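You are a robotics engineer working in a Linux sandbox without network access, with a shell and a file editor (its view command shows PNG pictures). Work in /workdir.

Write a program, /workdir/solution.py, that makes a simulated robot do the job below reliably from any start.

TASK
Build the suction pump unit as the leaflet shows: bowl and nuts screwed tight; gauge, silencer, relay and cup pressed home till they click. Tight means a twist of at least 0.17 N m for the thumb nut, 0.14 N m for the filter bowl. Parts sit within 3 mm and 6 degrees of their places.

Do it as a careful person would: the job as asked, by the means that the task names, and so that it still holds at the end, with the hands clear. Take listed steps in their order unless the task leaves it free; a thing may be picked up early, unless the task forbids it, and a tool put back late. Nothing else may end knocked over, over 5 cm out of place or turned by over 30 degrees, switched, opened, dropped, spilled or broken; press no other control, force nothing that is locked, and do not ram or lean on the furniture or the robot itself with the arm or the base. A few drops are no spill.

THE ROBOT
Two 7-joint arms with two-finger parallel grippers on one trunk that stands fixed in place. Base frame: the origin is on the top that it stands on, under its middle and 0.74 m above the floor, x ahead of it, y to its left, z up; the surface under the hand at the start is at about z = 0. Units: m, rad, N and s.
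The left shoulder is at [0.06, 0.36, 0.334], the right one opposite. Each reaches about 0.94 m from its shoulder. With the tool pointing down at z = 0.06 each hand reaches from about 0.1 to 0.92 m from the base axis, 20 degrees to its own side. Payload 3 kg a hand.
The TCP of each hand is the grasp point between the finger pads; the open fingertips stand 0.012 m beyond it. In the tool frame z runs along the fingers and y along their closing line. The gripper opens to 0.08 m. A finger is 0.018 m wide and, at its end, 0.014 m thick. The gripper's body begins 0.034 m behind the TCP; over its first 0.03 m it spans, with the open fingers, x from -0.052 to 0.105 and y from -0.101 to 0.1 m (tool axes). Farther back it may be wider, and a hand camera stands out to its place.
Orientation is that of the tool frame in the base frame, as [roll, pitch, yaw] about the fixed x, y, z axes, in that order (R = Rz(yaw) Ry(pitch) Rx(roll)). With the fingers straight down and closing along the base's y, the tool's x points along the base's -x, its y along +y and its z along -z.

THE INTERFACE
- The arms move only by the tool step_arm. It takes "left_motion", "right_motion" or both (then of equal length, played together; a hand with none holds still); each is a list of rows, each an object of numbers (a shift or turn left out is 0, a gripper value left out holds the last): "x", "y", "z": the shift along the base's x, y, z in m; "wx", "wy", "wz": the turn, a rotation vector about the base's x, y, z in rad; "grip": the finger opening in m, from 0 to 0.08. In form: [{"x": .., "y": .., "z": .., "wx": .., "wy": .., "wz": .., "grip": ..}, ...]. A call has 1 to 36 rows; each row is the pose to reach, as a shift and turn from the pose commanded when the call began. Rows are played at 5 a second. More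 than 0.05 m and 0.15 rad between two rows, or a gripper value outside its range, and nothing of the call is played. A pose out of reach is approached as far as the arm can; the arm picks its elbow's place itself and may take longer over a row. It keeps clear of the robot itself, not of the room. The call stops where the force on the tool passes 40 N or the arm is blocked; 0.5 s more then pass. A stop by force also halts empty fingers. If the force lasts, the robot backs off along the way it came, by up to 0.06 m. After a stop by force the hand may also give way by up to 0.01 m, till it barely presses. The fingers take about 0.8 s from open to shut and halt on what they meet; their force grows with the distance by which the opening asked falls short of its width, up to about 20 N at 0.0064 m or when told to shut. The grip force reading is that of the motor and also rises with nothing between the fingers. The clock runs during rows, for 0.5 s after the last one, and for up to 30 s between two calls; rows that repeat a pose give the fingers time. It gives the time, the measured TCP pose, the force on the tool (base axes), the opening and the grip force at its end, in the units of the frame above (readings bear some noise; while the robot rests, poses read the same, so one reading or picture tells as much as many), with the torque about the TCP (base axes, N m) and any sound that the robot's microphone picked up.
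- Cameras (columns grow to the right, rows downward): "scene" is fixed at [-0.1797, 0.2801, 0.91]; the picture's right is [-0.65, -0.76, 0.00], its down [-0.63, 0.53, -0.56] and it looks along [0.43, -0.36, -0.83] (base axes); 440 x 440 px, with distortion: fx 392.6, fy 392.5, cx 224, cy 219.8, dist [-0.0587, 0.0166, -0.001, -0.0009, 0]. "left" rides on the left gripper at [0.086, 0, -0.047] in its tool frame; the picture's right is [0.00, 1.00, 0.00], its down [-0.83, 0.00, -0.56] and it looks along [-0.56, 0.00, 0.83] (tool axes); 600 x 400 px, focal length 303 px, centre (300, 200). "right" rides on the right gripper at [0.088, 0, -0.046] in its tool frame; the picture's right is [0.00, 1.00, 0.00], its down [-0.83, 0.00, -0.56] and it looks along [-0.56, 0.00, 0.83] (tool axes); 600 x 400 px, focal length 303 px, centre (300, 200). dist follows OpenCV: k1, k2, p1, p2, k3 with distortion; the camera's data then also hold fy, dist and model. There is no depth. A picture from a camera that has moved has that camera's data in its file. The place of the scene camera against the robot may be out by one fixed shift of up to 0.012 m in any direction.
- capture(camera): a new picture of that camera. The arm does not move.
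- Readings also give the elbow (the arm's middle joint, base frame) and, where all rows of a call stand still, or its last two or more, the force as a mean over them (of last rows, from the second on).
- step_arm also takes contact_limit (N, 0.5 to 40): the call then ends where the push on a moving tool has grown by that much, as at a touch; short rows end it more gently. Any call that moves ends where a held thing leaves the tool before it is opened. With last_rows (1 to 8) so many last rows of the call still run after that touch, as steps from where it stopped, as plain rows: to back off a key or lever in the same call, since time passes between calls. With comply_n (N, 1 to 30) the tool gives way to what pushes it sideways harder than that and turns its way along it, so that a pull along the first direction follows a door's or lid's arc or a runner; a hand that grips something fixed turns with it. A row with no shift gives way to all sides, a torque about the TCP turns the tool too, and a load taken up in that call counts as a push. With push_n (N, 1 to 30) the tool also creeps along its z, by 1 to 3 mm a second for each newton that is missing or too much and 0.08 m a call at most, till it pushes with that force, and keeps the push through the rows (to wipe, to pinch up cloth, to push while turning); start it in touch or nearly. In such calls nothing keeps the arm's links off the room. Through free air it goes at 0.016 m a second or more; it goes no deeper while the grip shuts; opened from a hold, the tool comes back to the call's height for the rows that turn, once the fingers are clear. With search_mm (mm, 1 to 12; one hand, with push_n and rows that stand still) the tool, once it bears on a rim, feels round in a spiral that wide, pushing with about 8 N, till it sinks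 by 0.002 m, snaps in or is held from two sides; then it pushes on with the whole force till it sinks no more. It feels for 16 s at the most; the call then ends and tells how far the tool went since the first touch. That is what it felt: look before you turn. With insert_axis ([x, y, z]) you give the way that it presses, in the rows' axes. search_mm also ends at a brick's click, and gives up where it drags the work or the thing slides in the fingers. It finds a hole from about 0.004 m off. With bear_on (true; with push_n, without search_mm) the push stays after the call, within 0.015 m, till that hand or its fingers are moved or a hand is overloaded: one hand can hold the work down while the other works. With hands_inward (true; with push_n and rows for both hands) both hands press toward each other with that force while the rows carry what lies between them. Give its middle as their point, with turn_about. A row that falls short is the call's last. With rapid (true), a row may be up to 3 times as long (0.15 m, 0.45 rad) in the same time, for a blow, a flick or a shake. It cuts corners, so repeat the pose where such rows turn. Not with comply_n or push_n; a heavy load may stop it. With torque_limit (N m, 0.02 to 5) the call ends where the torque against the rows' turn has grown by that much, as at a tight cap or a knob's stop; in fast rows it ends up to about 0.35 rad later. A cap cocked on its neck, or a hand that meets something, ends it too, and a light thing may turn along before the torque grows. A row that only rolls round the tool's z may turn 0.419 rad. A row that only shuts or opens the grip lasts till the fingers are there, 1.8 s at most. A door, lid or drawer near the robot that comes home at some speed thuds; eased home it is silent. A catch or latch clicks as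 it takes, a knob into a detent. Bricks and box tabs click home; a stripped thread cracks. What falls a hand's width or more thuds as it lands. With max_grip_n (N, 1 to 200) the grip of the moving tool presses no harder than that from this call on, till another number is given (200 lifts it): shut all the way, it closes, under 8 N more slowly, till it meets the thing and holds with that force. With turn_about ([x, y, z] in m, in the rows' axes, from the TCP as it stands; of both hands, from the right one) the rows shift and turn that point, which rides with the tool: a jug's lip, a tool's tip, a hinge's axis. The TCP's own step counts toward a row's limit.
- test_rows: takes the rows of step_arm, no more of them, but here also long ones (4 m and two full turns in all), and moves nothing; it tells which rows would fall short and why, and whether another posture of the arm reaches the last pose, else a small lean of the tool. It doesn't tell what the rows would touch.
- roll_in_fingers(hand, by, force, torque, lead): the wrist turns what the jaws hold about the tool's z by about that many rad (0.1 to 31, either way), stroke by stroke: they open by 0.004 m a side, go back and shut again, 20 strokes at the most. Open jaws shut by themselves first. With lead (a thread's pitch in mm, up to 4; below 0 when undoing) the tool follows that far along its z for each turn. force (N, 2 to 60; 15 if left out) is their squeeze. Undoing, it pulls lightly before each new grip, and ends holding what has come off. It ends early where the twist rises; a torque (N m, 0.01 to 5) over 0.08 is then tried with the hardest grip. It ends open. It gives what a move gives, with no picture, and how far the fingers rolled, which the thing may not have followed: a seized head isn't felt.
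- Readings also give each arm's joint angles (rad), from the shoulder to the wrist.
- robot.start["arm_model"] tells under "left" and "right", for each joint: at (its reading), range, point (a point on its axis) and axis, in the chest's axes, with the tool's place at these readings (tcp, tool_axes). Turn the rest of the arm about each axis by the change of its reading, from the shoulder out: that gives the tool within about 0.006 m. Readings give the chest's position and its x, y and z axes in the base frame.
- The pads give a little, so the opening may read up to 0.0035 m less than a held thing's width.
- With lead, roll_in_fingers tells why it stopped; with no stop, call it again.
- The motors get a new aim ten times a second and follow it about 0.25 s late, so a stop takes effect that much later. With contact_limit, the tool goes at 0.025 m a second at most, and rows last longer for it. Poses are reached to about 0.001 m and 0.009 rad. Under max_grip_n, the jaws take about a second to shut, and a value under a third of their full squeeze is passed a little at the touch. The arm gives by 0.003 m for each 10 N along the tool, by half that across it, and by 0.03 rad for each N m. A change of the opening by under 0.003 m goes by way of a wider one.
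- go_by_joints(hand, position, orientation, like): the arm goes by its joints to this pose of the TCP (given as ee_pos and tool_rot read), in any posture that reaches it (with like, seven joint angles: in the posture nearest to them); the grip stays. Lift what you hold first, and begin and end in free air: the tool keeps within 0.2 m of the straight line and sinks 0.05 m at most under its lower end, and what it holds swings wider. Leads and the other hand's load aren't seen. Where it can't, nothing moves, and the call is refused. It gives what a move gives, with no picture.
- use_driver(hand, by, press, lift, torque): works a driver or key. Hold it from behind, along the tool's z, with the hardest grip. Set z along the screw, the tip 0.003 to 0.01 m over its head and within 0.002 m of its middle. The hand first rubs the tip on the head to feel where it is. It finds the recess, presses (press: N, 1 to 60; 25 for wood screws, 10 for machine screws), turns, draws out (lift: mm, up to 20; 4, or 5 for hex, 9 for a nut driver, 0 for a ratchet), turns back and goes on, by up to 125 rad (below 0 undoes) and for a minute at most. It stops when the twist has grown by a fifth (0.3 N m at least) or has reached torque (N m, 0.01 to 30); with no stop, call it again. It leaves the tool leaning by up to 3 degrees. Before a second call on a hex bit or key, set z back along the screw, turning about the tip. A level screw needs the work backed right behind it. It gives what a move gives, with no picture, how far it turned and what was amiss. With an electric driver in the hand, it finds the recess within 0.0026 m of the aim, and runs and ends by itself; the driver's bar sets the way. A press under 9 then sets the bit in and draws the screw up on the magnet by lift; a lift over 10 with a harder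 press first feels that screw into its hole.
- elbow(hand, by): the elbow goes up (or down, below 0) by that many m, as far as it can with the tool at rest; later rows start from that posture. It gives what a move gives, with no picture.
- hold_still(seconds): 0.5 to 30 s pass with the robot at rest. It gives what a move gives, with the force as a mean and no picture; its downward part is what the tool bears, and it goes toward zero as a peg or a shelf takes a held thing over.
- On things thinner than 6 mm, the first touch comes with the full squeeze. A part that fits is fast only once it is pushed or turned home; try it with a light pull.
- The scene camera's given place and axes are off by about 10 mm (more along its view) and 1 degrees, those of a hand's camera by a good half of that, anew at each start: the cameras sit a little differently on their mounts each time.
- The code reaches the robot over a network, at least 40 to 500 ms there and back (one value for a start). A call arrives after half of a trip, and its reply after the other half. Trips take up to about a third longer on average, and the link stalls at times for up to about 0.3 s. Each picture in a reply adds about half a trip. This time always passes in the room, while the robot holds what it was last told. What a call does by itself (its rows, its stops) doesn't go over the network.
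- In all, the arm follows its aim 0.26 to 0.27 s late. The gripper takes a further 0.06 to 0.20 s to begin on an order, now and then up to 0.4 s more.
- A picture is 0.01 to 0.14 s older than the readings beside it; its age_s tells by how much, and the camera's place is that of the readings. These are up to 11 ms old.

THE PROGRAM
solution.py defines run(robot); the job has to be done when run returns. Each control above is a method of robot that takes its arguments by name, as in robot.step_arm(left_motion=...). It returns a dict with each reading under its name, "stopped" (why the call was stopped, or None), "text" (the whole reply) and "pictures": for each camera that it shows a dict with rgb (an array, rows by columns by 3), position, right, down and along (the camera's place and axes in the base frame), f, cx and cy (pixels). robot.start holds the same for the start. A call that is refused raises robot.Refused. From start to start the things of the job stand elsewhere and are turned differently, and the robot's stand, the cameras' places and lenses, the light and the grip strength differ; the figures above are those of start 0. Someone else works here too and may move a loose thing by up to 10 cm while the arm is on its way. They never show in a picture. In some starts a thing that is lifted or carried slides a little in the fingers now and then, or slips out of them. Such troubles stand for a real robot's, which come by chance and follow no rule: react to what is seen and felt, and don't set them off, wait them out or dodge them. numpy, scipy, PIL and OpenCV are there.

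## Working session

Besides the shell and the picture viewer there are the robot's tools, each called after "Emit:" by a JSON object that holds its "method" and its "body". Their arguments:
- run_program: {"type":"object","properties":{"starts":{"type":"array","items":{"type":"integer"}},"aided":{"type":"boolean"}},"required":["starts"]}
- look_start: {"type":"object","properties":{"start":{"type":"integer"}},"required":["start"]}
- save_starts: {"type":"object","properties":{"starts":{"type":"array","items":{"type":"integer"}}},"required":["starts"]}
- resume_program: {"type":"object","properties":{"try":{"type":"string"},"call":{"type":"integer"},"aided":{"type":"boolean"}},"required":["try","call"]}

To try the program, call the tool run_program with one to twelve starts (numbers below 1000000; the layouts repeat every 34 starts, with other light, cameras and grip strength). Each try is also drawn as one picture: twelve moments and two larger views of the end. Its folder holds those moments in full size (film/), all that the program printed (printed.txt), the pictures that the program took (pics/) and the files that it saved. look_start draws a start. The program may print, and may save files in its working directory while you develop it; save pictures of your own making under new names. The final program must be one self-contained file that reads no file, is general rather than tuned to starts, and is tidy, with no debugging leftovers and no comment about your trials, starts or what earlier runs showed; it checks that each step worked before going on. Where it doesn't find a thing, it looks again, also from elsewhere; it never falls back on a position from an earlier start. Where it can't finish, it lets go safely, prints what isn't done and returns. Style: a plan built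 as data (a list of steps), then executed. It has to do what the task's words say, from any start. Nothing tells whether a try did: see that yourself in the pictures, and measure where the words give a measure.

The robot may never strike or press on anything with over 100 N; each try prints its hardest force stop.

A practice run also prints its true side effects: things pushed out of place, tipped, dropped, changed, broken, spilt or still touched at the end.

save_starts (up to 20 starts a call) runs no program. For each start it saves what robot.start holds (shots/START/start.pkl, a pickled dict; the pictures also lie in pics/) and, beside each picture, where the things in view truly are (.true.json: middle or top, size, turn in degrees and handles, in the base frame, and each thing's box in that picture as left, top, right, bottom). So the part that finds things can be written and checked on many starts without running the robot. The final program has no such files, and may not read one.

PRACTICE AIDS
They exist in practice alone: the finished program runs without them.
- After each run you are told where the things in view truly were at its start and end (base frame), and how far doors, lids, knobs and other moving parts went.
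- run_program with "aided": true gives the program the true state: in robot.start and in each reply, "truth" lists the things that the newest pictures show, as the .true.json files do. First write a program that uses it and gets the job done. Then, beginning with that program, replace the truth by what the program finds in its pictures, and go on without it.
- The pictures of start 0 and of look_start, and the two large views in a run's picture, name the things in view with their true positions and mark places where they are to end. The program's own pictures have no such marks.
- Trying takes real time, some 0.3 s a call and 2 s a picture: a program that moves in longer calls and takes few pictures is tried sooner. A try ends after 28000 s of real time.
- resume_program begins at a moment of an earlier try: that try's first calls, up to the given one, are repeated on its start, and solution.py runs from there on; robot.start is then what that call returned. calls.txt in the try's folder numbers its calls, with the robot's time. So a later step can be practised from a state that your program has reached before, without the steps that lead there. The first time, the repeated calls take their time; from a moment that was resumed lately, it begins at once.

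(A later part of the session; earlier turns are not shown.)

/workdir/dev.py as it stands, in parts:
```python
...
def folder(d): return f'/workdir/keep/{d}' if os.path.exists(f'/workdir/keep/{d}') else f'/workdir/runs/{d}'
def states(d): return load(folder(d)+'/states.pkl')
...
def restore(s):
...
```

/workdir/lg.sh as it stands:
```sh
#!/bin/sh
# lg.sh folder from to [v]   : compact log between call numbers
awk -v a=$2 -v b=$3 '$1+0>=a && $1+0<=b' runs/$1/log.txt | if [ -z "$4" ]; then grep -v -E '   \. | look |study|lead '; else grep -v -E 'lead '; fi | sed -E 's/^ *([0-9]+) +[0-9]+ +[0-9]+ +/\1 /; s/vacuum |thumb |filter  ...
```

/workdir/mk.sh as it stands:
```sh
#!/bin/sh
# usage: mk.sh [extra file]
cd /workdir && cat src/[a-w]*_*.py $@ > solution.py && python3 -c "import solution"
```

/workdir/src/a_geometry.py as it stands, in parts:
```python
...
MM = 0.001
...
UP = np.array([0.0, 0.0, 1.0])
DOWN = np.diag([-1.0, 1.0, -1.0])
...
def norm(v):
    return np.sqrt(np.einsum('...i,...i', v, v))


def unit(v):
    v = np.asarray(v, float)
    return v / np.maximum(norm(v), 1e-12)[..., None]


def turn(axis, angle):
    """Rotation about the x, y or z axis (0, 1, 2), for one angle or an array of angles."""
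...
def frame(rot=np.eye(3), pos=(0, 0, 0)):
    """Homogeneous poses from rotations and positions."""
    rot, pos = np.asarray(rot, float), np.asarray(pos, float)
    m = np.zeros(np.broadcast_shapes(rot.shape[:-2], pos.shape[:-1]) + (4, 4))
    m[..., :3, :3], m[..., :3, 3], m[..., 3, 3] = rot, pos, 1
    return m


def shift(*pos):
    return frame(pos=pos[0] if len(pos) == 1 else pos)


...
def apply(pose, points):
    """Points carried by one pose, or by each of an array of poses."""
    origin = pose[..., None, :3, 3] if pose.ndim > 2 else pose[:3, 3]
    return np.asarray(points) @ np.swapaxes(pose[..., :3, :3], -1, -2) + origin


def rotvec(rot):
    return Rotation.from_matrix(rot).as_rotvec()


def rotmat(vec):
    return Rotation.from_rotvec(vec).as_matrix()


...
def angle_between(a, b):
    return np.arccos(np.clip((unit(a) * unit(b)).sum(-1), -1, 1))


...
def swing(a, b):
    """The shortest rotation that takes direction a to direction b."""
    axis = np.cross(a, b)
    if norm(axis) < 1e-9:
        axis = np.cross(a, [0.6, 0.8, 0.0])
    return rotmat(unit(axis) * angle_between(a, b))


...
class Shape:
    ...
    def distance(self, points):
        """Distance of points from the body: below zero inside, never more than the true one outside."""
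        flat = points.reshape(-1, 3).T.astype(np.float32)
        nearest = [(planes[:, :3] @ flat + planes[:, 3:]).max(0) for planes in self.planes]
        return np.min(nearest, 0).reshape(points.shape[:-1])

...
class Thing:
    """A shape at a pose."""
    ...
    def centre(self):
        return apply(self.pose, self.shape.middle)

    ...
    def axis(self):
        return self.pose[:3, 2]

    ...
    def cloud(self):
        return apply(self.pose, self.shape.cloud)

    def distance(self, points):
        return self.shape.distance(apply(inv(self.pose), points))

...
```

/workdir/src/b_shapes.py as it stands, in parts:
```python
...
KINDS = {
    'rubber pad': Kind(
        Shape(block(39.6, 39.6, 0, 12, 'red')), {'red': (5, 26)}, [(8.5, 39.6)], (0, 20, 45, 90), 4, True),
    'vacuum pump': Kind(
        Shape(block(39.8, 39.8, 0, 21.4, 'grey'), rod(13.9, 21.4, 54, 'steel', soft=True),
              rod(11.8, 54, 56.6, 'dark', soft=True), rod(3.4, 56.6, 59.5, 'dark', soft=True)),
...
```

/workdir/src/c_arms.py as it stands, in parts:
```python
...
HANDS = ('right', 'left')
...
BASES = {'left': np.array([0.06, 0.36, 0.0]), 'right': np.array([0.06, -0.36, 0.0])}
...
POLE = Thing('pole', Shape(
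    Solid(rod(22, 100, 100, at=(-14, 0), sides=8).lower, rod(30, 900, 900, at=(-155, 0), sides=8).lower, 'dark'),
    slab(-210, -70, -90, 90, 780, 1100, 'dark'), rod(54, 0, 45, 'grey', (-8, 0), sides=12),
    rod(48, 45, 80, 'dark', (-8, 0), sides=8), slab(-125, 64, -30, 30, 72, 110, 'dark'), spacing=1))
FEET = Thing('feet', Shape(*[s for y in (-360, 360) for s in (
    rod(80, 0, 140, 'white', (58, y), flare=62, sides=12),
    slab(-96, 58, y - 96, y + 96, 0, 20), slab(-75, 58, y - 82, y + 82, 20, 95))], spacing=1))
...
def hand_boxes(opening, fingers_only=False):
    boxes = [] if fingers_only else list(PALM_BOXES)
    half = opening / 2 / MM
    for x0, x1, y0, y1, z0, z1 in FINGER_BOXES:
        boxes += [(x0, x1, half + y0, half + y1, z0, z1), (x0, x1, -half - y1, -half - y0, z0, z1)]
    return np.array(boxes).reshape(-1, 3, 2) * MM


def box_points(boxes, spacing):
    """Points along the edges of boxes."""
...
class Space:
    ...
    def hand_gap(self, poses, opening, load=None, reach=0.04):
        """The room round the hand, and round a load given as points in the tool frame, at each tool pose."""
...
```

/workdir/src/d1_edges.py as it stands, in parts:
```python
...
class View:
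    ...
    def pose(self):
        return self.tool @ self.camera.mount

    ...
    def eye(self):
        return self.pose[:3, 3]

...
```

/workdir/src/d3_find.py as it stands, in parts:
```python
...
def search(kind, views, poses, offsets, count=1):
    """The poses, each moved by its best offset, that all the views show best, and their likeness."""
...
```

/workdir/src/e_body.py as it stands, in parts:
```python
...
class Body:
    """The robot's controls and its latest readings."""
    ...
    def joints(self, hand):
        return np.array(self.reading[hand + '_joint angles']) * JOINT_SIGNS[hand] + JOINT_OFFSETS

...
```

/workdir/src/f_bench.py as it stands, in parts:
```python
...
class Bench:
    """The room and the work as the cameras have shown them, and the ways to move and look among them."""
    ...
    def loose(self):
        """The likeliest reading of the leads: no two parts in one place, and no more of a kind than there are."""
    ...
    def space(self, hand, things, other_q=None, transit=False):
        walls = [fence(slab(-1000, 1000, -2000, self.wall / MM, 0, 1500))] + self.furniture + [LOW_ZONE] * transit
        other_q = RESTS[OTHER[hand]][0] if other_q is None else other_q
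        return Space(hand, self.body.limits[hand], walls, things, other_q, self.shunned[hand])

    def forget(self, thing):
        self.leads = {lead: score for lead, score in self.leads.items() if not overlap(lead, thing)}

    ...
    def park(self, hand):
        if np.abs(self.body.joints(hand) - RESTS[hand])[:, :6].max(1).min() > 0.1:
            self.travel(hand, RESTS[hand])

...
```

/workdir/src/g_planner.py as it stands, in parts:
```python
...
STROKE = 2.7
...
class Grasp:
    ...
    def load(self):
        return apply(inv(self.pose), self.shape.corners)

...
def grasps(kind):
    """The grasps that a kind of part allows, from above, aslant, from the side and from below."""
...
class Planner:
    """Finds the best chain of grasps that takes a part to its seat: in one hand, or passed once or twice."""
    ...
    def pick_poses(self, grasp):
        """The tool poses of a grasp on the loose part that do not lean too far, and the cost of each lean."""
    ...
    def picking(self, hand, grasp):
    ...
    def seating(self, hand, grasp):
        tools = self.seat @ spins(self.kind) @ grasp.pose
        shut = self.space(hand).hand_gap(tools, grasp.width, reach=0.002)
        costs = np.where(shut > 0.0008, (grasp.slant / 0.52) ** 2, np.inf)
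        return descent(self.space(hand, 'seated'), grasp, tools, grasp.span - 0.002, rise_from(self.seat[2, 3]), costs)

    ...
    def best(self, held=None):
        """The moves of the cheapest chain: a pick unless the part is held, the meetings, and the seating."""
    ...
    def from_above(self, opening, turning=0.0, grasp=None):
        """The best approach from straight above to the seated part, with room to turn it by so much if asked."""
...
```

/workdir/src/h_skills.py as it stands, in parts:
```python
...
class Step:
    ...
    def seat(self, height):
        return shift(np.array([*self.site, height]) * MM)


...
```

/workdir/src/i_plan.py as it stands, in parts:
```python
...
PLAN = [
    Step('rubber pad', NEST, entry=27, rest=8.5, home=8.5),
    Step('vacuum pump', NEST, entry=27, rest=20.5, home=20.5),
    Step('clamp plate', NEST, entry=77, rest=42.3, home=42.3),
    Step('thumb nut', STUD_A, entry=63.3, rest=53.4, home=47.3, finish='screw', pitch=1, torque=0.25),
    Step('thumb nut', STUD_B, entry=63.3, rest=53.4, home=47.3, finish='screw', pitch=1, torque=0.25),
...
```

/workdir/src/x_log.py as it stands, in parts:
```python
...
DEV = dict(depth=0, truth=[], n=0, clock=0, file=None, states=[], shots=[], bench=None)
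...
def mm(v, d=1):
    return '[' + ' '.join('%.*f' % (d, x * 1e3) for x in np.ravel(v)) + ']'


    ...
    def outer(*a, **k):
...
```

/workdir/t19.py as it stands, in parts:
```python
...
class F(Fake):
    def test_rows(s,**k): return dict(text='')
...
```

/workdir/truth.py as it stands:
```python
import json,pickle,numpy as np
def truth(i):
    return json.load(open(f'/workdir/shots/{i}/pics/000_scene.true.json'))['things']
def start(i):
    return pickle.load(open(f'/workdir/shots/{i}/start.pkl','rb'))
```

```bash
cd /workdir && cp -r runs/019_* runs/020_* keep/
for d in keep/01[89]_* keep/020_*; do echo "$(basename $d) $(grep -c '!! travel' $d/log.txt) $(grep -c REFUSED $d/log.txt) $(grep missing $d/log.txt | sed 's/.*missing//') $(grep -c FOUND $d/log.txt) $(tail -1 $d/log.txt) $(grep FOUND $d/log.txt | python3 -c "
import sys,re
for l in sys.stdin:
    m=re.search(r'<(.*?) \[.*?\] t(\d+) y\S+ err\[(.*?)\](.*)> (\S+)',l)
    if not m: print('?',l.strip()[-60:],end=';');continue
    e=max(abs(float(x)) for x in m[3].split()); T=m[4].strip()
    if e>1.3 or float(m[5])<0.45 or (T and min(abs(int(T[1:])-int(m[2])),abs(180-int(T[1:])-int(m[2])))>4): print(m[1].split()[-1],'t'+m[2],m[3],T,m[5][:4],end='; ')
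")"; done
```

```text
018_start34 0 1  [] spare 41 13 126  248  51  END 
018_start35 0 0  [] spare 26 13 124  258  42  END 
018_start36 0 0  [] spare 17 13 112  206  38  END 
018_start37 0 0  [] spare 39 13 130  254  44  END 
018_start38 0 0  [] spare 33 13 123  227  46  END 
018_start39 0 0  [] spare 42 13 127  259  50  END 
018_start40 1 0  [] spare 23 13 119  236  45  END coil t90 -3.3 -0.8 -1.8  0.56; 
018_start41 0 0  [] spare 37 13 119  267  47  END 
018_start42 0 0  [] spare 31 13 128  261  47  END pump t1 -3.4 0.4 -0.2 T10 0.50; cup t21 -1.6 1.8 0.8 T0 0.60; 
018_start43 3 2  [] spare 28 13 123  240  46  END 
018_start44 3 2  [] spare 27 13 123  235  48  END 
018_start45 2 2  [] spare 36 13 136  310  52  END 
019_start46 0 0  [] spare 39 13 122  220  39  END 
019_start47 1 0  [] spare 20 13 124  244  33  END 
019_start48 0 0  [] spare 30 13 134  261  36  END 
019_start49 0 4  [] spare 49 13 133  308  45  END 
019_start50 1 0  [] spare 23 13 122  248  34  END 
019_start51 1 1  [] spare 23 13 129  255  38  END 
019_start52 23 2  [] spare 25 12 319  584  91  END cup t26 0.9 2.4 2.1 T0 0.52; 
019_start53 0 0  [] spare 36 13 123  240  40  END gauge t1 0.7 -0.5 1.0  0.41; 
019_start54 0 0  [] spare 29 13 111  229  35  END 
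019_start55 0 0  [] spare 46 13 118  242  38  END pump t4 -2.3 0.9 -0.3 T9 0.49; 
019_start56 1 0  [] spare 26 13 116  259  33  END 
020_start57 0 0  [] spare 36 13 110  208  36  END 
020_start58 0 0  [] spare 30 13 127  287  36  END 
020_start59 0 1  [] spare 41 13 124  237  31  END 
020_start60 0 0  [] spare 36 13 127  230  37  END 
020_start61 0 0  [] spare 33 13 113  219  38  END gauge t0 0.2 -0.2 -0.5  0.43; 
020_start62 0 1  [] spare 33 13 136  308  32  END 
020_start63 1 0  [] spare 22 13 123  238  32  END 
020_start64 1 0  [] spare 36 13 131  271  39  END 
020_start65 5 3  [] spare 51 13 1039 1593 254  END nut t0 -0.9 7.1 -0.5  0.47; coil t0 7.5 -2.1 0.0  0.46; element t0 -1.8 7.8 0.0  0.49; bowl t0 5.2 1.6 7.8  0.40; silencer t0 0.0 6.7 -0.0  0.43; gauge t65 -3.9 3.4 4.4 T54 0.40; cup t0 3.8 8.9 8.0  0.40; relay t0 7.9 2.8 -0.2  0.49; 
020_start66 1 0  [] spare 27 13 118  241  36  END 
020_start67 3 3  [] spare 32 13 128  266  43  END 
```

```bash
cd /workdir && W=230 ./lg.sh 020_start65 0 75 | head -40; echo; grep -n -E 'STOP' keep/019_start52/log.txt | cut -c1-300 | head -5;  W=170 ./lg.sh 019_start52 50 330 | grep -v -E 'FOUND|^[0-9]+ = ' | head -40
```

```text
0 survey 
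3 wall_foot (view#3) = -0.604
25 !! travel right ([-2.212 -0.866 -0.447 -2.72  -0.101  1.426 -0.398], [-1.949 -0.994 -0.66  -2.712 -0.22   1.388 -0.198], [-2.197 -0.661 -0.855 -2.628  0.079  1.405  0.202], [-2.546 -0.499 -0.527 -2.621  0.196  1.372  0.002]) th
32 find_chassis (view#11, view#14, view#17, view#21)
32 !! travel right ([ 0.066 -0.203  0.222 -2.744  0.414  2.129 -0.598], [-0.215 -0.091  0.612 -2.617  0.562  2.186  1.602], [ 0.488 -0.154  0.455 -2.678 -0.209  2.119  0.602], [-0.431  0.049  1.092 -2.473  0.072  2.03   1.202]) th
32 !! travel right ([ 0.373 -0.277  0.253 -2.763  0.115  2.194  0.002], [ 0.273 -0.306  0.422 -2.78   0.016  2.223 -0.398], [-0.188 -0.389  0.849 -2.751  0.365  2.144 -0.198], [-0.108 -0.371  0.707 -2.777  0.473  2.164  0.202]) th
32 !! travel right ([ 0.066 -0.227  0.211 -2.746  0.405  2.105 -0.598], [-0.308 -0.108  0.706 -2.601  0.571  2.159  1.602], [ 0.546 -0.174  0.408 -2.678 -0.2    2.096  0.602], [-0.683 -0.377  0.982 -2.72   0.647  1.979 -0.798]) th
32 !! travel right ([ 0.314 -0.203  0.132 -2.826  0.263  2.521 -2.398], [ 0.972 -0.24  -0.587 -2.832 -0.018  2.54  -2.198], [ 0.146 -0.276  0.095 -2.72   0.253  2.067 -0.998], [ 1.211 -0.114 -0.622 -2.69  -0.086  2.443 -2.998]) th
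40 REFUSED go_by_joints was refused: it found no way there; nothing moved [ 1.34  0.66 -0.09  1.53 -0.37  1.26 -1.77]
48 wall_foot (view#3, view#11, view#14, view#17) = -0.577
48 WALL -0.577 <chassis [310 -170 41] t0 y-90 err[0.2 0.1 -0.2]> <stand [640 -72 156] t0 y-90> <panel [525 456 52] t0 y0> <board [345 -390 14] t0 y-90> <board [349 80 10] t0 y-90>
48 missing [] spare 51
48 find pad
48 examine <pad [338 65 10] t1 y52 err[6.6 -6.5 -4.2]>
52 = (<pad [331 71 14] t0 y141 err[0.1 -0.1 -0.0]>)
52 = <pad [331 71 14] t0 y141 err[0.1 -0.1 -0.0]>
52 FOUND <pad [331 71 14] t0 y141 err[0.1 -0.1 -0.0]> 0.9393601255715766
52 find pump
52 examine <pump [205 81 38] t11 y150 err[7.6 -12.5 3.6]>
57 = (<pump [197 94 34] t12 y-121 err[0.2 -0.2 0.3]>)
57 examine <pump [197 94 34] t11 y-121 err[0.1 -0.0 0.4]>
61 = (<pump [197 94 35] t11 y-121 err[-0.2 0.3 1.1]>)
61 = <pump [197 94 35] t11 y-121 err[-0.2 0.3 1.1]>
61 FOUND <pump [197 94 35] t11 y-121 err[-0.2 0.3 1.1]> 0.6134440161666158
61 find plate
61 examine <plate [429 80 23] t0 y90 err[-0.5 -0.3 -0.2]>
65 = (<plate [430 80 23] t0 y90 err[0.1 0.0 -0.5]>)
65 = <plate [430 80 23] t0 y90 err[0.1 0.0 -0.5]>
65 FOUND <plate [430 80 23] t0 y90 err[0.1 0.0 -0.5]> 0.8488392689420269
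65 find nut
65 examine <nut [178 -80 10] t2 y7 err[8.4 -7.8 3.4]>
72 = ()
72 examine <nut [166 -67 10] t3 y-2 err[-4.1 4.8 2.8] T0>

213:177  314  50       . r go_by_joints > [123.8 -498.8 620.0] F [1. 3. 0.] o80.1 g0 STOP stopped (right hand): the force on the tool passed its limit at 40 N (the readings are from after the stop); t ['stopped (right hand): the force on the tool passed its limit at 40 N (the readings are from after
52 wall_foot (view#7, view#15, view#18, view#21) = -0.589
52 WALL -0.589 <chassis [276 -177 41] t0 y-86 err[-0.5 0.1 -0.2]> <stand [652 -216 156] t0 y-87> <panel [526 457 52] t0 y0> <board [335 -395 14] t0 y-90> <board [345 80 1
52 missing [] spare 25
52 find pad
52 examine <pad [348 100 10] t1 y69 err[0.7 1.6 -4.1]>
56 find pump
56 examine <pump [133 82 34] t5 y27 err[2.0 -3.9 3.6] T0>
61 find plate
61 examine <plate [430 80 22] t0 y-90 err[-0.1 -0.2 -0.5]>
65 find nut
65 examine <nut [462 -75 10] t2 y-0 err[0.3 -2.1 3.4]>
71 find nut
71 examine <nut [400 -62 7] t2 y5 err[0.2 -0.4 -0.1]>
75 find coil
75 examine <coil [393 -503 19] t2 y-7 err[-0.2 0.8 3.7]>
79 find element
79 examine <element [483 -366 21] t15 y-156 err[1.4 0.9 6.2] T0>
83 find nut
83 examine <nut [462 -73 7] t0 y-58 err[0.4 0.1 -0.5]>
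89 find bowl
89 examine <bowl [278 -532 28] t2 y-4 err[-2.1 3.7 3.6]>
93 find silencer
93 examine <silencer [491 -486 22] t0 y-6 err[0.3 -0.3 0.0]>
98 find gauge
98 examine <gauge [195 -389 25] t88 y4 err[-1.8 2.0 3.8] T92>
105 examine <gauge [197 -391 25] t89 y-39 err[-0.3 -0.3 3.8] T92>
109 examine <gauge [322 -310 30] t156 y92 err[125.2 81.1 8.9] T92>
116 examine <gauge [200 -390 25] t89 y-30 err[3.4 1.4 3.8] T92>
122 examine <gauge [251 -312 21] t43 y89 err[54.0 79.3 0.2] T92>
126 examine <gauge [201 -387 25] t92 y172 err[4.3 4.2 4.3]>
130 examine <gauge [199 -389 25] t91 y179 err[2.0 1.8 3.6]>
136 examine <gauge [201 -386 25] t96 y179 err[4.3 5.2 3.9] T92>
152 examine <gauge [197 -391 25] t91 y161 err[-0.4 -0.3 3.9]>
156 examine <gauge [199 -390 24] t91 y146 err[1.7 0.7 3.3]>
174 examine <gauge [198 -392 22] t74 y-14 err[1.2 -0.6 1.2] T92>
177 !! travel right ([-1.406 -0.938  1.336 -2.821  0.903  1.693  1.602], [-0.465 -0.086  0.088 -2.856  0.028  2.154 -2.398], [-0.755 -0.618  0.597 -2.985  0.491  1.913  1
191 examine <gauge [196 -389 25] t92 y-173 err[-1.3 1.5 4.0]>
195 examine <gauge [329 -312 32] t158 y84 err[131.8 78.9 10.6] T92>
215 !! travel right ([ 0.588  0.817  0.346 -1.157 -0.559  1.523 -0.598], [ 0.726  0.585  0.135 -1.543 -0.578  1.894 -0.998], [ 0.681  0.315  0.041 -2.062 -0.756  2.646 -1
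215 !! travel right array the right arm found no way
```

```bash
cd /workdir && awk '$1>=172 && $1<=180' keep/019_start52/log.txt | cut -c1-520; sed -n '172,180p' keep/019_start52/calls.txt | cut -c1-300; cat fake.py | head -60; cat t22.py
```

```text
174  309  49   look [-0.02  -0.494  0.02 ] 0.28 0.1 = view#174
174  309  50   examine <vacuum gauge [198 -392 22] t74 y-14 err[1.2 -0.6 1.2] T92>
177  314  50       . r go_by_joints > [123.8 -498.8 620.0] F [1. 3. 0.] o80.1 g0 STOP stopped (right hand): the force on the tool passed its limit at 40 N (the readings are from after the stop); t ['stopped (right hand): the force on the tool passed its limit at 40 N (the readings are from after the stop); the commanded pose is now the measured one'] 
177  314  50    !! travel right ([-1.406 -0.938  1.336 -2.821  0.903  1.693  1.602], [-0.465 -0.086  0.088 -2.856  0.028  2.154 -2.398], [-0.755 -0.618  0.597 -2.985  0.491  1.913  1.002], [-1.511 -1.401  1.441 -2.779  1.11   1.318  1.402]) stopped (right hand): the force on the tool passed its limit at 40 N (the readings are from after the stop); the commanded pose is now the measured one
178  316  50       . r rows2 [0.4 25.2 0.0] lim8 > [123.8 -473.8 619.5] F [ 0.  0. -0.] o80.1 g0   
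172 307.5 s go_by_joints
173 309.3 s go_by_joints
174 309.4 s capture
175 311.0 s go_by_joints
176 312.8 s go_by_joints
177 314.3 s go_by_joints
178 315.9 s step_arm
179 317.8 s go_by_joints
180 320.2 s go_by_joints
"""Kinematic stand-in for the robot, for dry runs."""
from dev import *
class Fake:
    class Refused(Exception): pass
    def __init__(s,i):
        s.start=TR.start(i);s.start['truth']=TR.truth(i);s.r={k:v for k,v in s.start.items() if k!='pictures'};s.n=0
    def q(s,h): return np.array(s.r[h+'_joint angles'])*JOINT_SIGNS[h]+JOINT_OFFSETS
    def set(s,h,q):
        P=forward(h,q)[7];s.r=dict(s.r);s.n+=1
        s.r.update({h+'_joint angles':((q-JOINT_OFFSETS)*JOINT_SIGNS[h]).tolist(),h+'_ee_pos':P[:3,3].tolist(),h+'_tool_rot':Rotation.from_matrix(P[:3,:3]).as_euler('xyz').tolist(),'stopped':None,'text':''})
        return s.r
    def go_by_joints(s,hand,position,orientation,like): return s.set(hand,np.array(like)*JOINT_SIGNS[hand]+JOINT_OFFSETS)
    def capture(s,camera): return dict(pictures={camera:s.start['pictures'][camera]},truth=None)
from dev import *
PO=load('data/poses.pkl');cal=load('data/cal.pkl')
def room(T):
    r=min(T['red plug'],key=lambda t:t['centre'][1])['centre'];py=T['clamp plate'][0]['centre'][1]
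    return np.array([r[0],r[1]-(.072 if r[1]-py>.24 else 0),0])
def bench_of(i):
    m=load(f'data/{i}/meta.pkl');T={}
    for t in m['things']: T.setdefault(t['name'],[]).append(t)
    class R: start=TR.start(i)
    b=Bench(Body(R),[s.part for s in PLAN]);o=room(T);b.wall=o[1]-.863
    st=Thing('stand',LEAFLET_STAND,tpose(T['leaflet'][0]));pn=Thing('panel',PANEL,shift(o+[.065,-.048,0]))
    b.furniture=[st,pn,fence(slab(740,1200,-1400,900,0,1500))];b.screens+=[st,pn]
    b.chassis=Thing('chassis',CHASSIS,cal[i]['chassis'])
    b.boards=[Thing('board',s,frame(tpose(T[n][0])[:3,:3],tpose(T[n][0])[:3,3]*[1,1,0])) for n,s in (('large parts board',LARGE_BOARD),('small parts board',SMALL_BOARD))]
    for n,L in PO.items():
        for e in L:
            if e[0]==i: b.leads[Thing(n,KINDS[n].shape,e[2])]=1
    return b
def desc(m):
    g=m.grasp;s='%d/%.0f'%(round(np.degrees(g.slant)),g.pose[2,3]*1e3)
    if isinstance(m,Meeting): return f'pass>{s}({m.cost:.1f})'
    return f"{m.hand[0].upper()}{s} t{np.degrees(angle_between(m.tools[0][:3,2],-UP)):.0f}({m.cost:.1f})"
if __name__=='__main__':
  for i in map(int,sys.argv[1:]):
    b=bench_of(i);out=[];T0=time.time()
    for s in PLAN:
        L=[t for t in b.loose() if t.name==s.part];t0=time.time();r=s.part.split()[-1][:4]+' '
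        if L:
            try: r+=' '.join(map(desc,Planner(b,L[0],b.chassis.pose@s.seat(s.rest)).best()))
            except Trouble as e: r+='NOWAY %s'%L[0].centre
            b.forget(L[0])
        p=Thing(s.part,KINDS[s.part].shape,s.seat(s.home));b.fitted.append(p)
        if s.finish=='screw':
            try: r+=' screw '+desc(Planner(b,p,b.chassis.pose@s.seat(s.home)).from_above(KINDS[s.part].holds[0][1]*MM+.012,STROKE))
            except Trouble: r+=' NOSCREW'
        dt=time.time()-t0
        if dt>3: r+=' [%.0fs]'%dt
        out.append(r)
    print(i,'%.0fs'%(time.time()-T0),' | '.join(out),flush=True)
```

View /workdir/keep/019_start52/film.png

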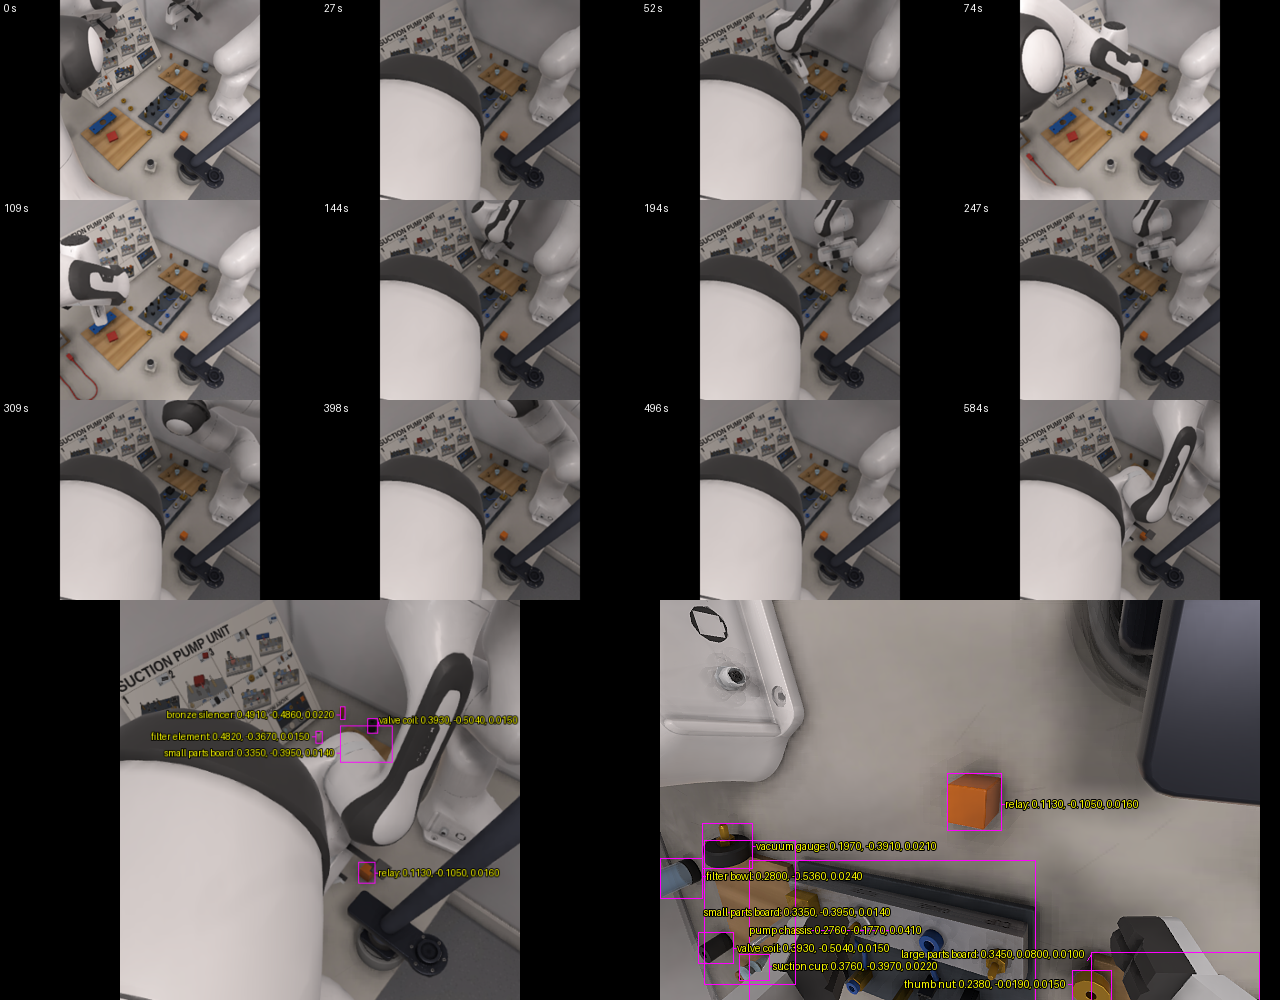

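```bash
cd /workdir && cat >> dev.py <<'E'
def exam(i):
    """layout i (0..33): folder"""
    return os.path.basename(glob.glob(f'/workdir/keep/0[12][890]_start{i+34}')[0])
def bench_of(i):
    b=restore(load('/workdir/data/layouts.pkl')[i]);b.shunned={h:[] for h in HANDS};return b
def desc(m):
    g=m.grasp;s='%d/%.0f'%(round(np.degrees(g.slant)),g.pose[2,3]*1e3)
    if isinstance(m,Meeting): return f'pass>{s}({m.cost:.1f})'
    return f"{m.hand[0].upper()}{s} t{np.degrees(angle_between(m.tools[0][:3,2],-UP)):.0f}({m.cost:.1f})"
E
cat > t44.py <<'E'
from dev import *
L={}
for i in range(34):
    S=states(exam(i));s=S[-1];T=s['truth']
    allT={}
    for sh in load(folder(exam(i))+'/shots.pkl'):
        for t in sh['truth']:
            if t['name'] in KINDS and 'centre' in t:
                k=[q for q in allT if q[0]==t['name'] and (t['name']!='thumb nut' or norm(np.array(q[1])-t['centre'])<.01)]
                allT[k[0] if k else (t['name'],tuple(t['centre']))]=t
    leads=[]
    for t in list(allT.values()):
        c=np.array(t['centre']);K=KINDS[t['name']]
        cand=sorted([(norm(apply(p,K.shape.middle)-c),k) for k,(n,p,sc) in enumerate(s['leads']) if n==t['name']])
        if t['name']=='thumb nut' and sum(l[0]=='thumb nut' for l in leads)>=3: continue
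        d,k=cand[0] if cand else (9,0);p=s['leads'][k][1].copy()
        tl=np.degrees(angle_between(p[:3,2],UP))
        if d>.002 or min(abs(tl-t['tilt']),abs(180-tl-t['tilt']))>4:
            print(i,t['name'],'fixed',round(d*1e3,1),round(tl),t['tilt'],t['yaw'])
            R=p[:3,:3] if d<.02 else np.eye(3)
            ax=unit(R[:,2]*[1,1,0]+[1e-6,0,0]) if d<.02 else np.array([-1.,0,0]);a=np.radians(t['tilt']);R=swing(R[:,2],ax*np.sin(a)+UP*np.cos(a))@R
            p=frame(R,c-R@K.shape.middle)
        leads.append((t['name'],p,1.0))
    assert len(leads)==13,(i,len(leads))
    L[i]=dict(s,leads=leads)
pickle.dump(L,open('data/layouts.pkl','wb'))
E
python3 t44.py 2>&1 | tail -40
cat > t22.py <<'E'
from dev import *
for i in map(int,sys.argv[1:]):
    b=bench_of(i);out=[];T0=time.time()
    for s in PLAN:
        L=[t for t in b.loose() if t.name==s.part];t0=time.time();r=s.part.split()[-1][:4]+' ';bad=False
        if L:
            try: M=Planner(b,L[0],b.chassis.pose@s.seat(s.rest)).best();r+=' '.join(map(desc,M));bad=len(M)>3 or max(m.cost for m in M)>5 or len(M)>2 and L[0].axis[2]>.9
            except Trouble as e: r+='NOWAY %s t%d'%(L[0].centre,np.degrees(angle_between(L[0].axis,UP)));bad=True
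            b.forget(L[0])
        p=Thing(s.part,KINDS[s.part].shape,s.seat(s.home));b.fitted.append(p)
        if s.finish=='screw':
            try: a=Planner(b,p,b.chassis.pose@s.seat(s.home)).from_above(KINDS[s.part].holds[0][1]*MM+.012,STROKE);r+=' screw '+desc(a);bad|=a.cost>4
            except Trouble: r+=' NOSCREW';bad=True
        dt=time.time()-t0
        if dt>5: r+=' [%.0fs]'%dt;bad=True
        if bad: out.append(r)
    print(i,'%.0fs'%(time.time()-T0),' | '.join(out),flush=True)
E
(python3 t22.py $(seq 0 2 33) > o1.txt 2>&1 & python3 t22.py $(seq 1 2 33) > o2.txt 2>&1; wait); sort -n o1.txt o2.txt
```

```text
0 thumb nut fixed 4.1 3 0 -77.0
1 thumb nut fixed 5.6 20 0 -149.0
6 valve coil fixed 3.9 90 90 -46.0
8 suction cup fixed 2.5 21 0 40.0
13 thumb nut fixed 6.0 0 0 -90.0
18 thumb nut fixed 3.1 19 0 150.0
18 vacuum gauge fixed 7.8 91 92 82.0
18 suction cup fixed 3.3 26 0 71.0
20 thumb nut fixed 1.8 6 0 73.0
20 suction cup fixed 2.7 0 0 -49.0
21 vacuum pump fixed 2.5 4 9 35.0
23 thumb nut fixed 6.1 16 0 -24.0
30 thumb nut fixed 4.9 2 0 -178.0
31 vacuum pump fixed 184.3 111 10 -33.0
31 filter element fixed 218.1 71 0 25.0
31 valve coil fixed 7.7 0 0 97.0
31 thumb nut fixed 8.7 0 0 59.0
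31 filter bowl fixed 9.5 0 0 -158.0
31 vacuum gauge fixed 6.8 65 54 141.0
31 bronze silencer fixed 393.5 76 0 -90.0
31 relay fixed 8.4 0 0 -100.0
31 suction cup fixed 12.5 0 0 100.0
0 15s pad NOWAY [0.021 0.151 0.006] t0 | sile NOWAY [ 0.167 -0.449  0.007] t89
1 14s coil NOWAY [ 0.14  -0.435  0.015] t0
2 8s 
3 21s pad L15/15 t15(1.4) pass>135/6(0.4) pass>0/16(0.6) L0/16 t0(0.7) | nut L15/17 t15(0.8) L15/17 t15(0.8) NOSCREW
4 14s sile L90/14 t1(0.6) pass>15/43(0.5) R15/43 t15(0.7) [6s]
5 17s nut L15/17 t15(1.0) L15/17 t15(0.8) NOSCREW
6 15s coil NOWAY [ 0.099 -0.482  0.013] t89 | sile NOWAY [ 0.174 -0.268  0.022] t0 [5s]
7 23s nut L15/17 t15(1.0) L15/17 t15(0.8) NOSCREW | rela NOWAY [ 0.181 -0.241  0.016] t0
8 19s pad NOWAY [0.107 0.078 0.011] t10 | coil R105/18 t15(2.2) pass>0/29(0.6) L0/29 t0(0.5) [5s]
9 15s sile NOWAY [ 0.168 -0.441  0.022] t0 [5s]
10 15s coil NOWAY [ 0.184 -0.398  0.023] t0 | sile NOWAY [ 0.271 -0.363  0.016] t90
11 20s pad NOWAY [0.077 0.149 0.006] t0 | nut NOWAY [ 0.105 -0.015  0.007] t0 screw L0/17 t0(3.4) | coil NOWAY [ 0.164 -0.427  0.016] t0 | sile L90/14 t1(1.3) pass>15/43(0.4) R15/43 t15(3.4) [5s]
12 18s pad L30/15 t18(1.0) pass>180/8(0.6) pass>0/16(0.9) L0/16 t0(0.7) | nut L0/17 t0(0.3) L0/17 t0(0.8) NOSCREW | bowl L0/35 t0(0.3) L0/35 t0(0.5) NOSCREW
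13 10s pad R15/15 t15(2.4) pass>180/8(0.7) pass>0/16(0.9) R0/16 t0(0.8)
14 24s coil NOWAY [ 0.092 -0.531  0.015] t0 | sile R90/14 t0(1.1) pass>0/40(0.7) L0/40 t0(0.5) [5s] | cup NOWAY [ 0.495 -0.523  0.011] t84 | rela NOWAY [ 0.189 -0.297  0.016] t0
15 10s pad NOWAY [ 0.228 -0.293  0.014] t0 | nut R15/17 t15(1.6) R15/17 t15(1.1) screw R0/17 t0(5.4)
16 14s elem NOWAY [ 0.188 -0.51   0.015] t0
17 9s pad NOWAY [0.253 0.02  0.014] t0 | cup NOWAY [ 0.175 -0.523  0.014] t0
18 16s 
19 17s pad NOWAY [0.133 0.182 0.006] t0 | nut L0/14 t1(0.6) L0/14 t0(0.8) NOSCREW | sile R75/16 t16(3.2) pass>15/43(0.7) L15/43 t15(0.7) [5s]
20 14s sile NOWAY [ 0.162 -0.45   0.008] t88
21 20s pad NOWAY [ 0.097 -0.197  0.006] t0 | nut NOWAY [ 0.432 -0.327  0.011] t54 screw R0/17 t0(5.4) | nut NOWAY [ 0.194 -0.415  0.008] t2 screw R0/17 t0(3.0) | bowl R30/35 t30(1.0) R30/35 t30(1.8) screw R0/23 t0(6.7) | sile R90/36 t0(0.9) pass>180/7(0.2) pass>0/34(1.5) R0/34 t0(1.4) [6s] | cup NOWAY [ 0.189 -0.478  0.015] t0
22 17s nut L0/17 t0(0.2) L0/17 t0(0.7) NOSCREW | sile NOWAY [ 0.177 -0.418  0.022] t0
23 14s nut L15/17 t15(0.8) L15/17 t15(0.9) NOSCREW | gaug NOWAY [ 0.197 -0.404  0.02 ] t0
24 20s pad R30/12 t13(1.0) pass>180/8(0.5) pass>0/16(0.9) R0/16 t0(0.7) | elem L75/21 t15(1.3) pass>135/3(1.4) pass>0/26(0.7) L0/26 t0(0.5) | sile NOWAY [ 0.159 -0.411  0.022] t0 | cup NOWAY [ 0.154 -0.487  0.014] t0
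25 12s pad NOWAY [ 0.09  -0.145  0.006] t0 | nut R15/17 t15(3.7) R15/17 t15(0.9) screw R0/17 t0(4.6) | nut NOWAY [ 0.075 -0.231  0.006] t0 screw R0/17 t0(2.5) | bowl R15/35 t15(0.3) R15/35 t15(2.5) screw R0/23 t0(6.8) | sile R90/36 t1(1.1) pass>180/7(0.2) pass>0/40(0.9) R0/40 t0(0.9)
26 16s nut L15/17 t15(1.2) L15/17 t15(0.8) screw R0/17 t0(5.7) | nut L0/17 t0(0.2) L0/17 t0(0.6) NOSCREW | elem NOWAY [ 0.058 -0.493  0.015] t0 | nut L15/17 t15(0.9) L15/17 t15(0.8) NOSCREW | sile NOWAY [ 0.458 -0.559  0.022] t0 | rela NOWAY [ 0.461 -0.312  0.016] t0
27 10s 
28 20s coil NOWAY [ 0.166 -0.295  0.016] t0
29 15s nut NOWAY [0.14  0.253 0.007] t0 screw L0/17 t0(3.4) | sile L90/36 t0(0.6) pass>180/7(0.2) pass>0/34(1.5) L0/34 t0(0.4) [5s]
30 17s nut L15/17 t15(1.8) L15/17 t15(0.8) NOSCREW | sile R30/31 t31(1.9) R30/31 t30(3.0) [5s] | cup NOWAY [ 0.366 -0.553  0.014] t0
31 11s 
32 13s 
33 13s pad NOWAY [ 0.114 -0.057  0.006] t0
```

```bash
cd /workdir && cat > t23.py <<'E'
from dev import *
def setup(i,k):
    b=bench_of(i)
    for s in PLAN[:k]:
        b.forget([t for t in b.loose() if t.name==s.part][0]);b.fitted.append(Thing(s.part,KINDS[s.part].shape,s.seat(s.home)))
    s=PLAN[k];t=[t for t in b.loose() if t.name==s.part][0]
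    return b,s,t,Planner(b,t,b.chassis.pose@s.seat(s.rest))
if __name__=='__main__':
  for a in sys.argv[1:]:
    i,k=map(int,a.split(':'));b,s,t,P=setup(i,k);G=grasps(P.kind)
    pk={h:sum(P.picking(h,g) is not None for g in G if len(P.pick_poses(g)[0])) for h in HANDS}
    st={h:sum(P.seating(h,g) is not None for g in G if g.slant<.85) for h in HANDS}
    free=0;best=-1;sp=P.space('right','lying');sp2=P.space('left','lying')
    for g in G:
        T=P.pick_poses(g)[0]
        if len(T): gp=np.maximum(sp.hand_gap(T,g.span-.001,reach=.008),sp2.hand_gap(T,g.span-.001,reach=.008));free+=(gp>.0008).sum();best=max(best,gp.max())
    near=sorted([(o.distance(t.cloud()).min(),o.name) for o in P.others+[FEET,POLE]+b.furniture])[:3]
    print(a,s.part.split()[-1],t.centre,'pick',*pk.values(),'seat',*st.values(),'free',free,'%.1f'%(best*1e3),'wall %.0f'%((t.centre[1]-b.wall)*1e3),[(n.split()[-1],round(float(d)*1e3)) for d,n in near],flush=True)
E
(python3 t23.py 0:0 8:0 11:0 15:0 17:0 19:0 21:0 25:0 33:0 0:9 1:5 6:5 6:9 7:12 9:9 10:5 10:9 11:3 11:5 14:5 14:11 > o1.txt 2>&1 & python3 t23.py 14:12 16:6 17:11 20:9 21:3 21:4 21:11 22:9 23:10 24:9 24:11 25:4 26:6 26:9 26:12 28:5 29:3 30:11 > o2.txt 2>&1; wait); cat o1.txt o2.txt
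```

```text
0:0 pad [0.021 0.151 0.006] pick 0 0 seat 1 1 free 6 3.5 wall 690 [('pump', 30), ('pole', 76), ('feet', 86)]
8:0 pad [0.107 0.078 0.011] pick 1 0 seat 0 1 free 1 2.0 wall 767 [('board', 0), ('pump', 14), ('nut', 43)]
11:0 pad [0.077 0.149 0.006] pick 3 0 seat 0 1 free 6 3.5 wall 738 [('pole', 87), ('feet', 90), ('board', 118)]
15:0 pad [ 0.228 -0.293  0.014] pick 0 3 seat 1 0 free 8 3.5 wall 698 [('board', -3), ('nut', 35), ('pump', 71)]
17:0 pad [0.253 0.02  0.014] pick 0 0 seat 1 1 free 0 -2.7 wall 608 [('board', -4), ('chassis', 42), ('pump', 67)]
19:0 pad [0.133 0.182 0.006] pick 1 0 seat 0 1 free 3 3.5 wall 821 [('board', 30), ('feet', 65), ('pole', 124)]
21:0 pad [ 0.097 -0.197  0.006] pick 0 0 seat 0 0 free 0 -2.5 wall 693 [('feet', 43), ('pump', 46), ('board', 97)]
25:0 pad [ 0.09  -0.145  0.006] pick 0 3 seat 0 0 free 9 3.5 wall 746 [('nut', 55), ('pole', 92), ('feet', 97)]
33:0 pad [ 0.114 -0.057  0.006] pick 0 0 seat 1 1 free 1 3.5 wall 533 [('cup', 33), ('coil', 37), ('pole', 53)]
0:9 silencer [ 0.167 -0.449  0.007] pick 0 0 seat 42 50 free 0 -2.4 wall 90 [('board', 13), ('feet', 55), ('cup', 107)]
1:5 coil [ 0.14  -0.435  0.015] pick 0 0 seat 43 43 free 0 -2.0 wall 154 [('feet', 19), ('bowl', 50), ('board', 66)]
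6:5 coil [ 0.099 -0.482  0.013] pick 0 0 seat 31 38 free 0 -2.2 wall 107 [('board', 10), ('feet', 24), ('bowl', 99)]
6:9 silencer [ 0.174 -0.268  0.022] pick 0 0 seat 45 50 free 2 1.6 wall 321 [('cup', 26), ('board', 41), ('bowl', 43)]
7:12 relay [ 0.181 -0.241  0.016] pick 0 0 seat 18 6 free 0 -2.0 wall 446 [('cup', 30), ('chassis', 33), ('gauge', 35)]
9:9 silencer [ 0.168 -0.441  0.022] pick 0 0 seat 45 50 free 85 4.1 wall 147 [('board', 5), ('cup', 45), ('feet', 52)]
10:5 coil [ 0.184 -0.398  0.023] pick 0 0 seat 37 43 free 4 4.0 wall 189 [('board', 0), ('gauge', 34), ('feet', 41)]
10:9 silencer [ 0.271 -0.363  0.016] pick 0 0 seat 44 50 free 0 0.0 wall 224 [('board', 1), ('gauge', 55), ('chassis', 65)]
11:3 nut [ 0.105 -0.015  0.007] pick 0 0 seat 21 21 free 2 1.9 wall 574 [('pole', 49), ('chassis', 76), ('board', 104)]
11:5 coil [ 0.164 -0.427  0.016] pick 0 0 seat 43 43 free 10 4.0 wall 162 [('feet', 31), ('element', 49), ('board', 69)]
14:5 coil [ 0.092 -0.531  0.015] pick 0 0 seat 35 37 free 177 4.1 wall 159 [('gauge', 55), ('feet', 61), ('bowl', 93)]
14:11 cup [ 0.495 -0.523  0.011] pick 0 0 seat 21 21 free 0 -1.5 wall 167 [('board', 28), ('stand', 33), ('chassis', 119)]
14:12 relay [ 0.189 -0.297  0.016] pick 0 0 seat 18 4 free 0 -2.0 wall 393 [('chassis', 29), ('bowl', 38), ('cup', 40)]
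16:6 element [ 0.188 -0.51   0.015] pick 0 0 seat 36 43 free 64 4.1 wall 79 [('board', 31), ('gauge', 73), ('feet', 111)]
17:11 cup [ 0.175 -0.523  0.014] pick 0 0 seat 21 21 free 19 4.7 wall 65 [('board', 41), ('feet', 103), ('bowl', 195)]
20:9 silencer [ 0.162 -0.45   0.008] pick 0 0 seat 43 50 free 0 -2.0 wall 90 [('gauge', 9), ('board', 16), ('feet', 38)]
21:3 nut [ 0.291 -0.248  0.014] pick 4 6 seat 21 21 free 124 4.0 wall 642 [('board', 0), ('chassis', 91), ('plate', 99)]
21:4 nut [ 0.432 -0.327  0.011] pick 0 0 seat 21 6 free 0 0.0 wall 563 [('board', 0), ('chassis', 34), ('gauge', 44)]
21:11 cup [ 0.189 -0.478  0.015] pick 0 0 seat 17 21 free 14 4.4 wall 412 [('chassis', 32), ('bowl', 40), ('gauge', 44)]
22:9 silencer [ 0.177 -0.418  0.022] pick 0 0 seat 45 50 free 7 3.0 wall 222 [('gauge', 32), ('board', 35), ('feet', 47)]
23:10 gauge [ 0.197 -0.404  0.02 ] pick 0 0 seat 9 20 free 0 -1.6 wall 384 [('chassis', 18), ('bowl', 29), ('element', 42)]
24:9 silencer [ 0.159 -0.411  0.022] pick 0 0 seat 50 50 free 0 0.6 wall 176 [('cup', 23), ('feet', 27), ('board', 53)]
24:11 cup [ 0.154 -0.487  0.014] pick 0 0 seat 21 21 free 11 4.4 wall 100 [('board', 53), ('feet', 70), ('chassis', 176)]
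25:4 nut [ 0.246 -0.278  0.014] pick 5 7 seat 21 0 free 105 3.9 wall 613 [('board', 0), ('chassis', 75), ('plate', 84)]
26:6 element [ 0.058 -0.493  0.015] pick 0 0 seat 33 43 free 0 0.6 wall 298 [('feet', 28), ('bowl', 99), ('gauge', 104)]
26:9 silencer [ 0.458 -0.559  0.022] pick 52 0 seat 3 16 free 581 4.1 wall 232 [('board', 5), ('stand', 45), ('cup', 97)]
26:12 relay [ 0.461 -0.312  0.016] pick 16 10 seat 0 0 free 22 3.8 wall 479 [('cup', 23), ('stand', 35), ('chassis', 51)]
28:5 coil [ 0.166 -0.295  0.016] pick 0 0 seat 37 37 free 0 0.0 wall 393 [('feet', 31), ('chassis', 52), ('nut', 115)]
29:3 nut [0.14  0.253 0.007] pick 0 0 seat 21 21 free 1 1.1 wall 843 [('board', 42), ('feet', 45), ('pole', 211)]
30:11 cup [ 0.366 -0.553  0.014] pick 0 0 seat 21 21 free 0 -0.7 wall 35 [('board', 77), ('stand', 151), ('silencer', 237)]
```

```bash
cd /workdir
cat src/x_exp4.py; head -c 1500 runs/016_start2/printed.txt; ls runs/016_start2
```

```text
def run(robot):
    import pickle, time
    b=Body(robot);LOG=open('log.txt','w');OUT=[]
    def log(*a): print(*a,file=LOG,flush=True)
    bench=Bench(b,[]);bench.wall=-.53
    rng=np.random.default_rng(int(abs(robot.start['left_ee_pos'][0])*1e5)+int(robot.start['pictures']['scene']['rgb'].sum())%1000)
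    for h in ('left','right'):
        try: bench.park(h)
        except Trouble as e: log('park',e)
    n=0
    for hand,centre,span in (('right',BASES['right'],(-.4,1.9)),('left',BASES['right'],(-.3,1.7)),('left',np.zeros(3),(-.9,1.6)),('right',np.zeros(3),(-1.6,.9))):
      done=0
      bench.park(OTHER[hand])
      for _ in range(200):
        if done==(14 if centre[1] else 5): break
        phi=rng.uniform(*span);d=np.array([np.cos(phi),np.sin(phi),0]);lean=rng.choice([0,0,.3,.6]);yaw=rng.uniform(-np.pi,np.pi)
        rot=rotmat(lean*np.cross(d,UP)*-1)@turn(2,yaw)@DOWN
        if rot[:,2]@d>0.01: rot=rotmat(lean*np.cross(d,UP))@turn(2,yaw)@DOWN
        r0=.3 if centre[1] else .25
        P=frame(rot,centre+r0*d+.16*UP);sp=bench.space(hand,[],b.joints(OTHER[hand]),transit=True)
        if sp.hand_gap(P[None],.05)[0]<.01 or sp.hand_gap((shift(-.15*d)@P)[None],.05)[0]<-.1: continue
        if apply(P,box_points(hand_boxes(.05),1))[:,1].min()<-.51: continue
        ch=sp.choices(*sp.solutions(P[None]),0,.02)
        if not ch or ch[0][0]>3: continue
        b.grip(hand,.04)
        try: bench.travel(hand,[c[2] for c in ch])
        except Trouble as e: log('travel',e);continue
        done+=1;q=b.joints(hand);P=b.pose(hand)
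        W=[np.array([0,0,-.14])-d*.006*k for k in range(36)]
        rows=[dict(x=float(w[0]),y=float(w[1]),z=float(w[2])) for w in W]
        t=robot.test_rows(**{hand+'_motion':rows})
        log(hand,centre,'phi %.2f lean %.1f yaw %.2f'%(phi,lean,yaw),t['text'][:700].replace('\n',' '))
        track=[]
        for k in range(12):
            goal=shift(-d*.018*(k+1))@P
            ok=b.glide(hand,goal,.006,contact_limit=5)
            track.append((goal,b.pose(hand),b.joints(hand),b.reading['stopped'],b.reading['text']))
            if not ok: break
        log('   real',k,((b.pose(hand)-goal)[:3,3]*1e3).round(),b.reading['stopped'],[l for l in b.reading['text'].split('\n') if not l.startswith(('left_','right_','clock','chest','truth','{','[',' ')) and 'joints allow' not in l])
        OUT.append(dict(hand=hand,centre=centre,d=d,q=q,P=P,W=W,test={k:v for k,v in t.items() if k not in('pictures','truth')},track=track,other=b.joints(OTHER[hand])))
        pickle.dump(OUT,open('out.pkl','wb'))
        b.glide(hand,P)
calls.txt
film
film.png
log.txt
pics
printed.txt
solution.py
states.pkl
```

```bash
cd /workdir && cat > src/x_exp5.py <<'E'


def run(robot):
    import pickle, time
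    b=Body(robot);OUT=[];T0=time.time()
    bench=Bench(b,[]);bench.wall=-.53
    rng=np.random.default_rng(int(robot.start['pictures']['scene']['rgb'].sum())%100000)
    for h in ('left','right'): bench.park(h)
    for n in range(400):
        if time.time()-T0>200: break
        hand,centre,span,ob=[('right',BASES['right'],(-1.7,1.9),FEET),('right',BASES['right'],(-1.7,1.9),FEET),('left',BASES['right'],(0,1.7),FEET),('left',np.zeros(3),(-.5,1.6),POLE)][n%4]
        phi=rng.uniform(*span);d=np.array([np.cos(phi),np.sin(phi),0]);lean=rng.choice([0,.3,.6,.9]);yaw=rng.choice([rng.uniform(-np.pi,np.pi),phi,phi+np.pi])
        rot=rotmat(lean*np.cross(d,UP))@turn(2,yaw)@DOWN
        if rot[:,2]@d>0.01: rot=rotmat(-lean*np.cross(d,UP))@turn(2,yaw)@DOWN
        o=float(rng.choice([.002,.03,.06]));z=rng.uniform(.014,.05)
        pts=box_points(hand_boxes(o),.01)
        rs=np.arange(.35,.05,-.002);Ps=frame(rot,centre+np.outer(rs,d)+z*UP)
        gaps=ob.distance(apply(Ps,pts)).min(1);k=np.flatnonzero(gaps<.05)
        if not len(k) or k[0]+34>len(Ps): continue
        Ps=Ps[k[0]:k[0]+34];S=b.pose(hand);line=[shift(.08*d+.1*UP)@Ps[0]]+list(Ps)
        rows=[dict(zip(('x','y','z','wx','wy','wz'),np.r_[P[:3,3]-S[:3,3],rotvec(P[:3,:3]@S[:3,:3].T)].tolist()),grip=o) for P in line]
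        try: t=robot.test_rows(**{hand+'_motion':rows})
        except robot.Refused as e: t=dict(text='REFUSED '+str(e))
        OUT.append(dict(hand=hand,centre=centre,ob=ob.name,phi=phi,lean=lean,yaw=yaw,o=o,line=np.array(line),q=b.joints(hand),test={k:v for k,v in t.items() if k not in('pictures','truth')}))
    pickle.dump(OUT,open('out.pkl','wb'));print(len(OUT))
E
./mk.sh src/x_exp5.py
```

```text
(no output)
```

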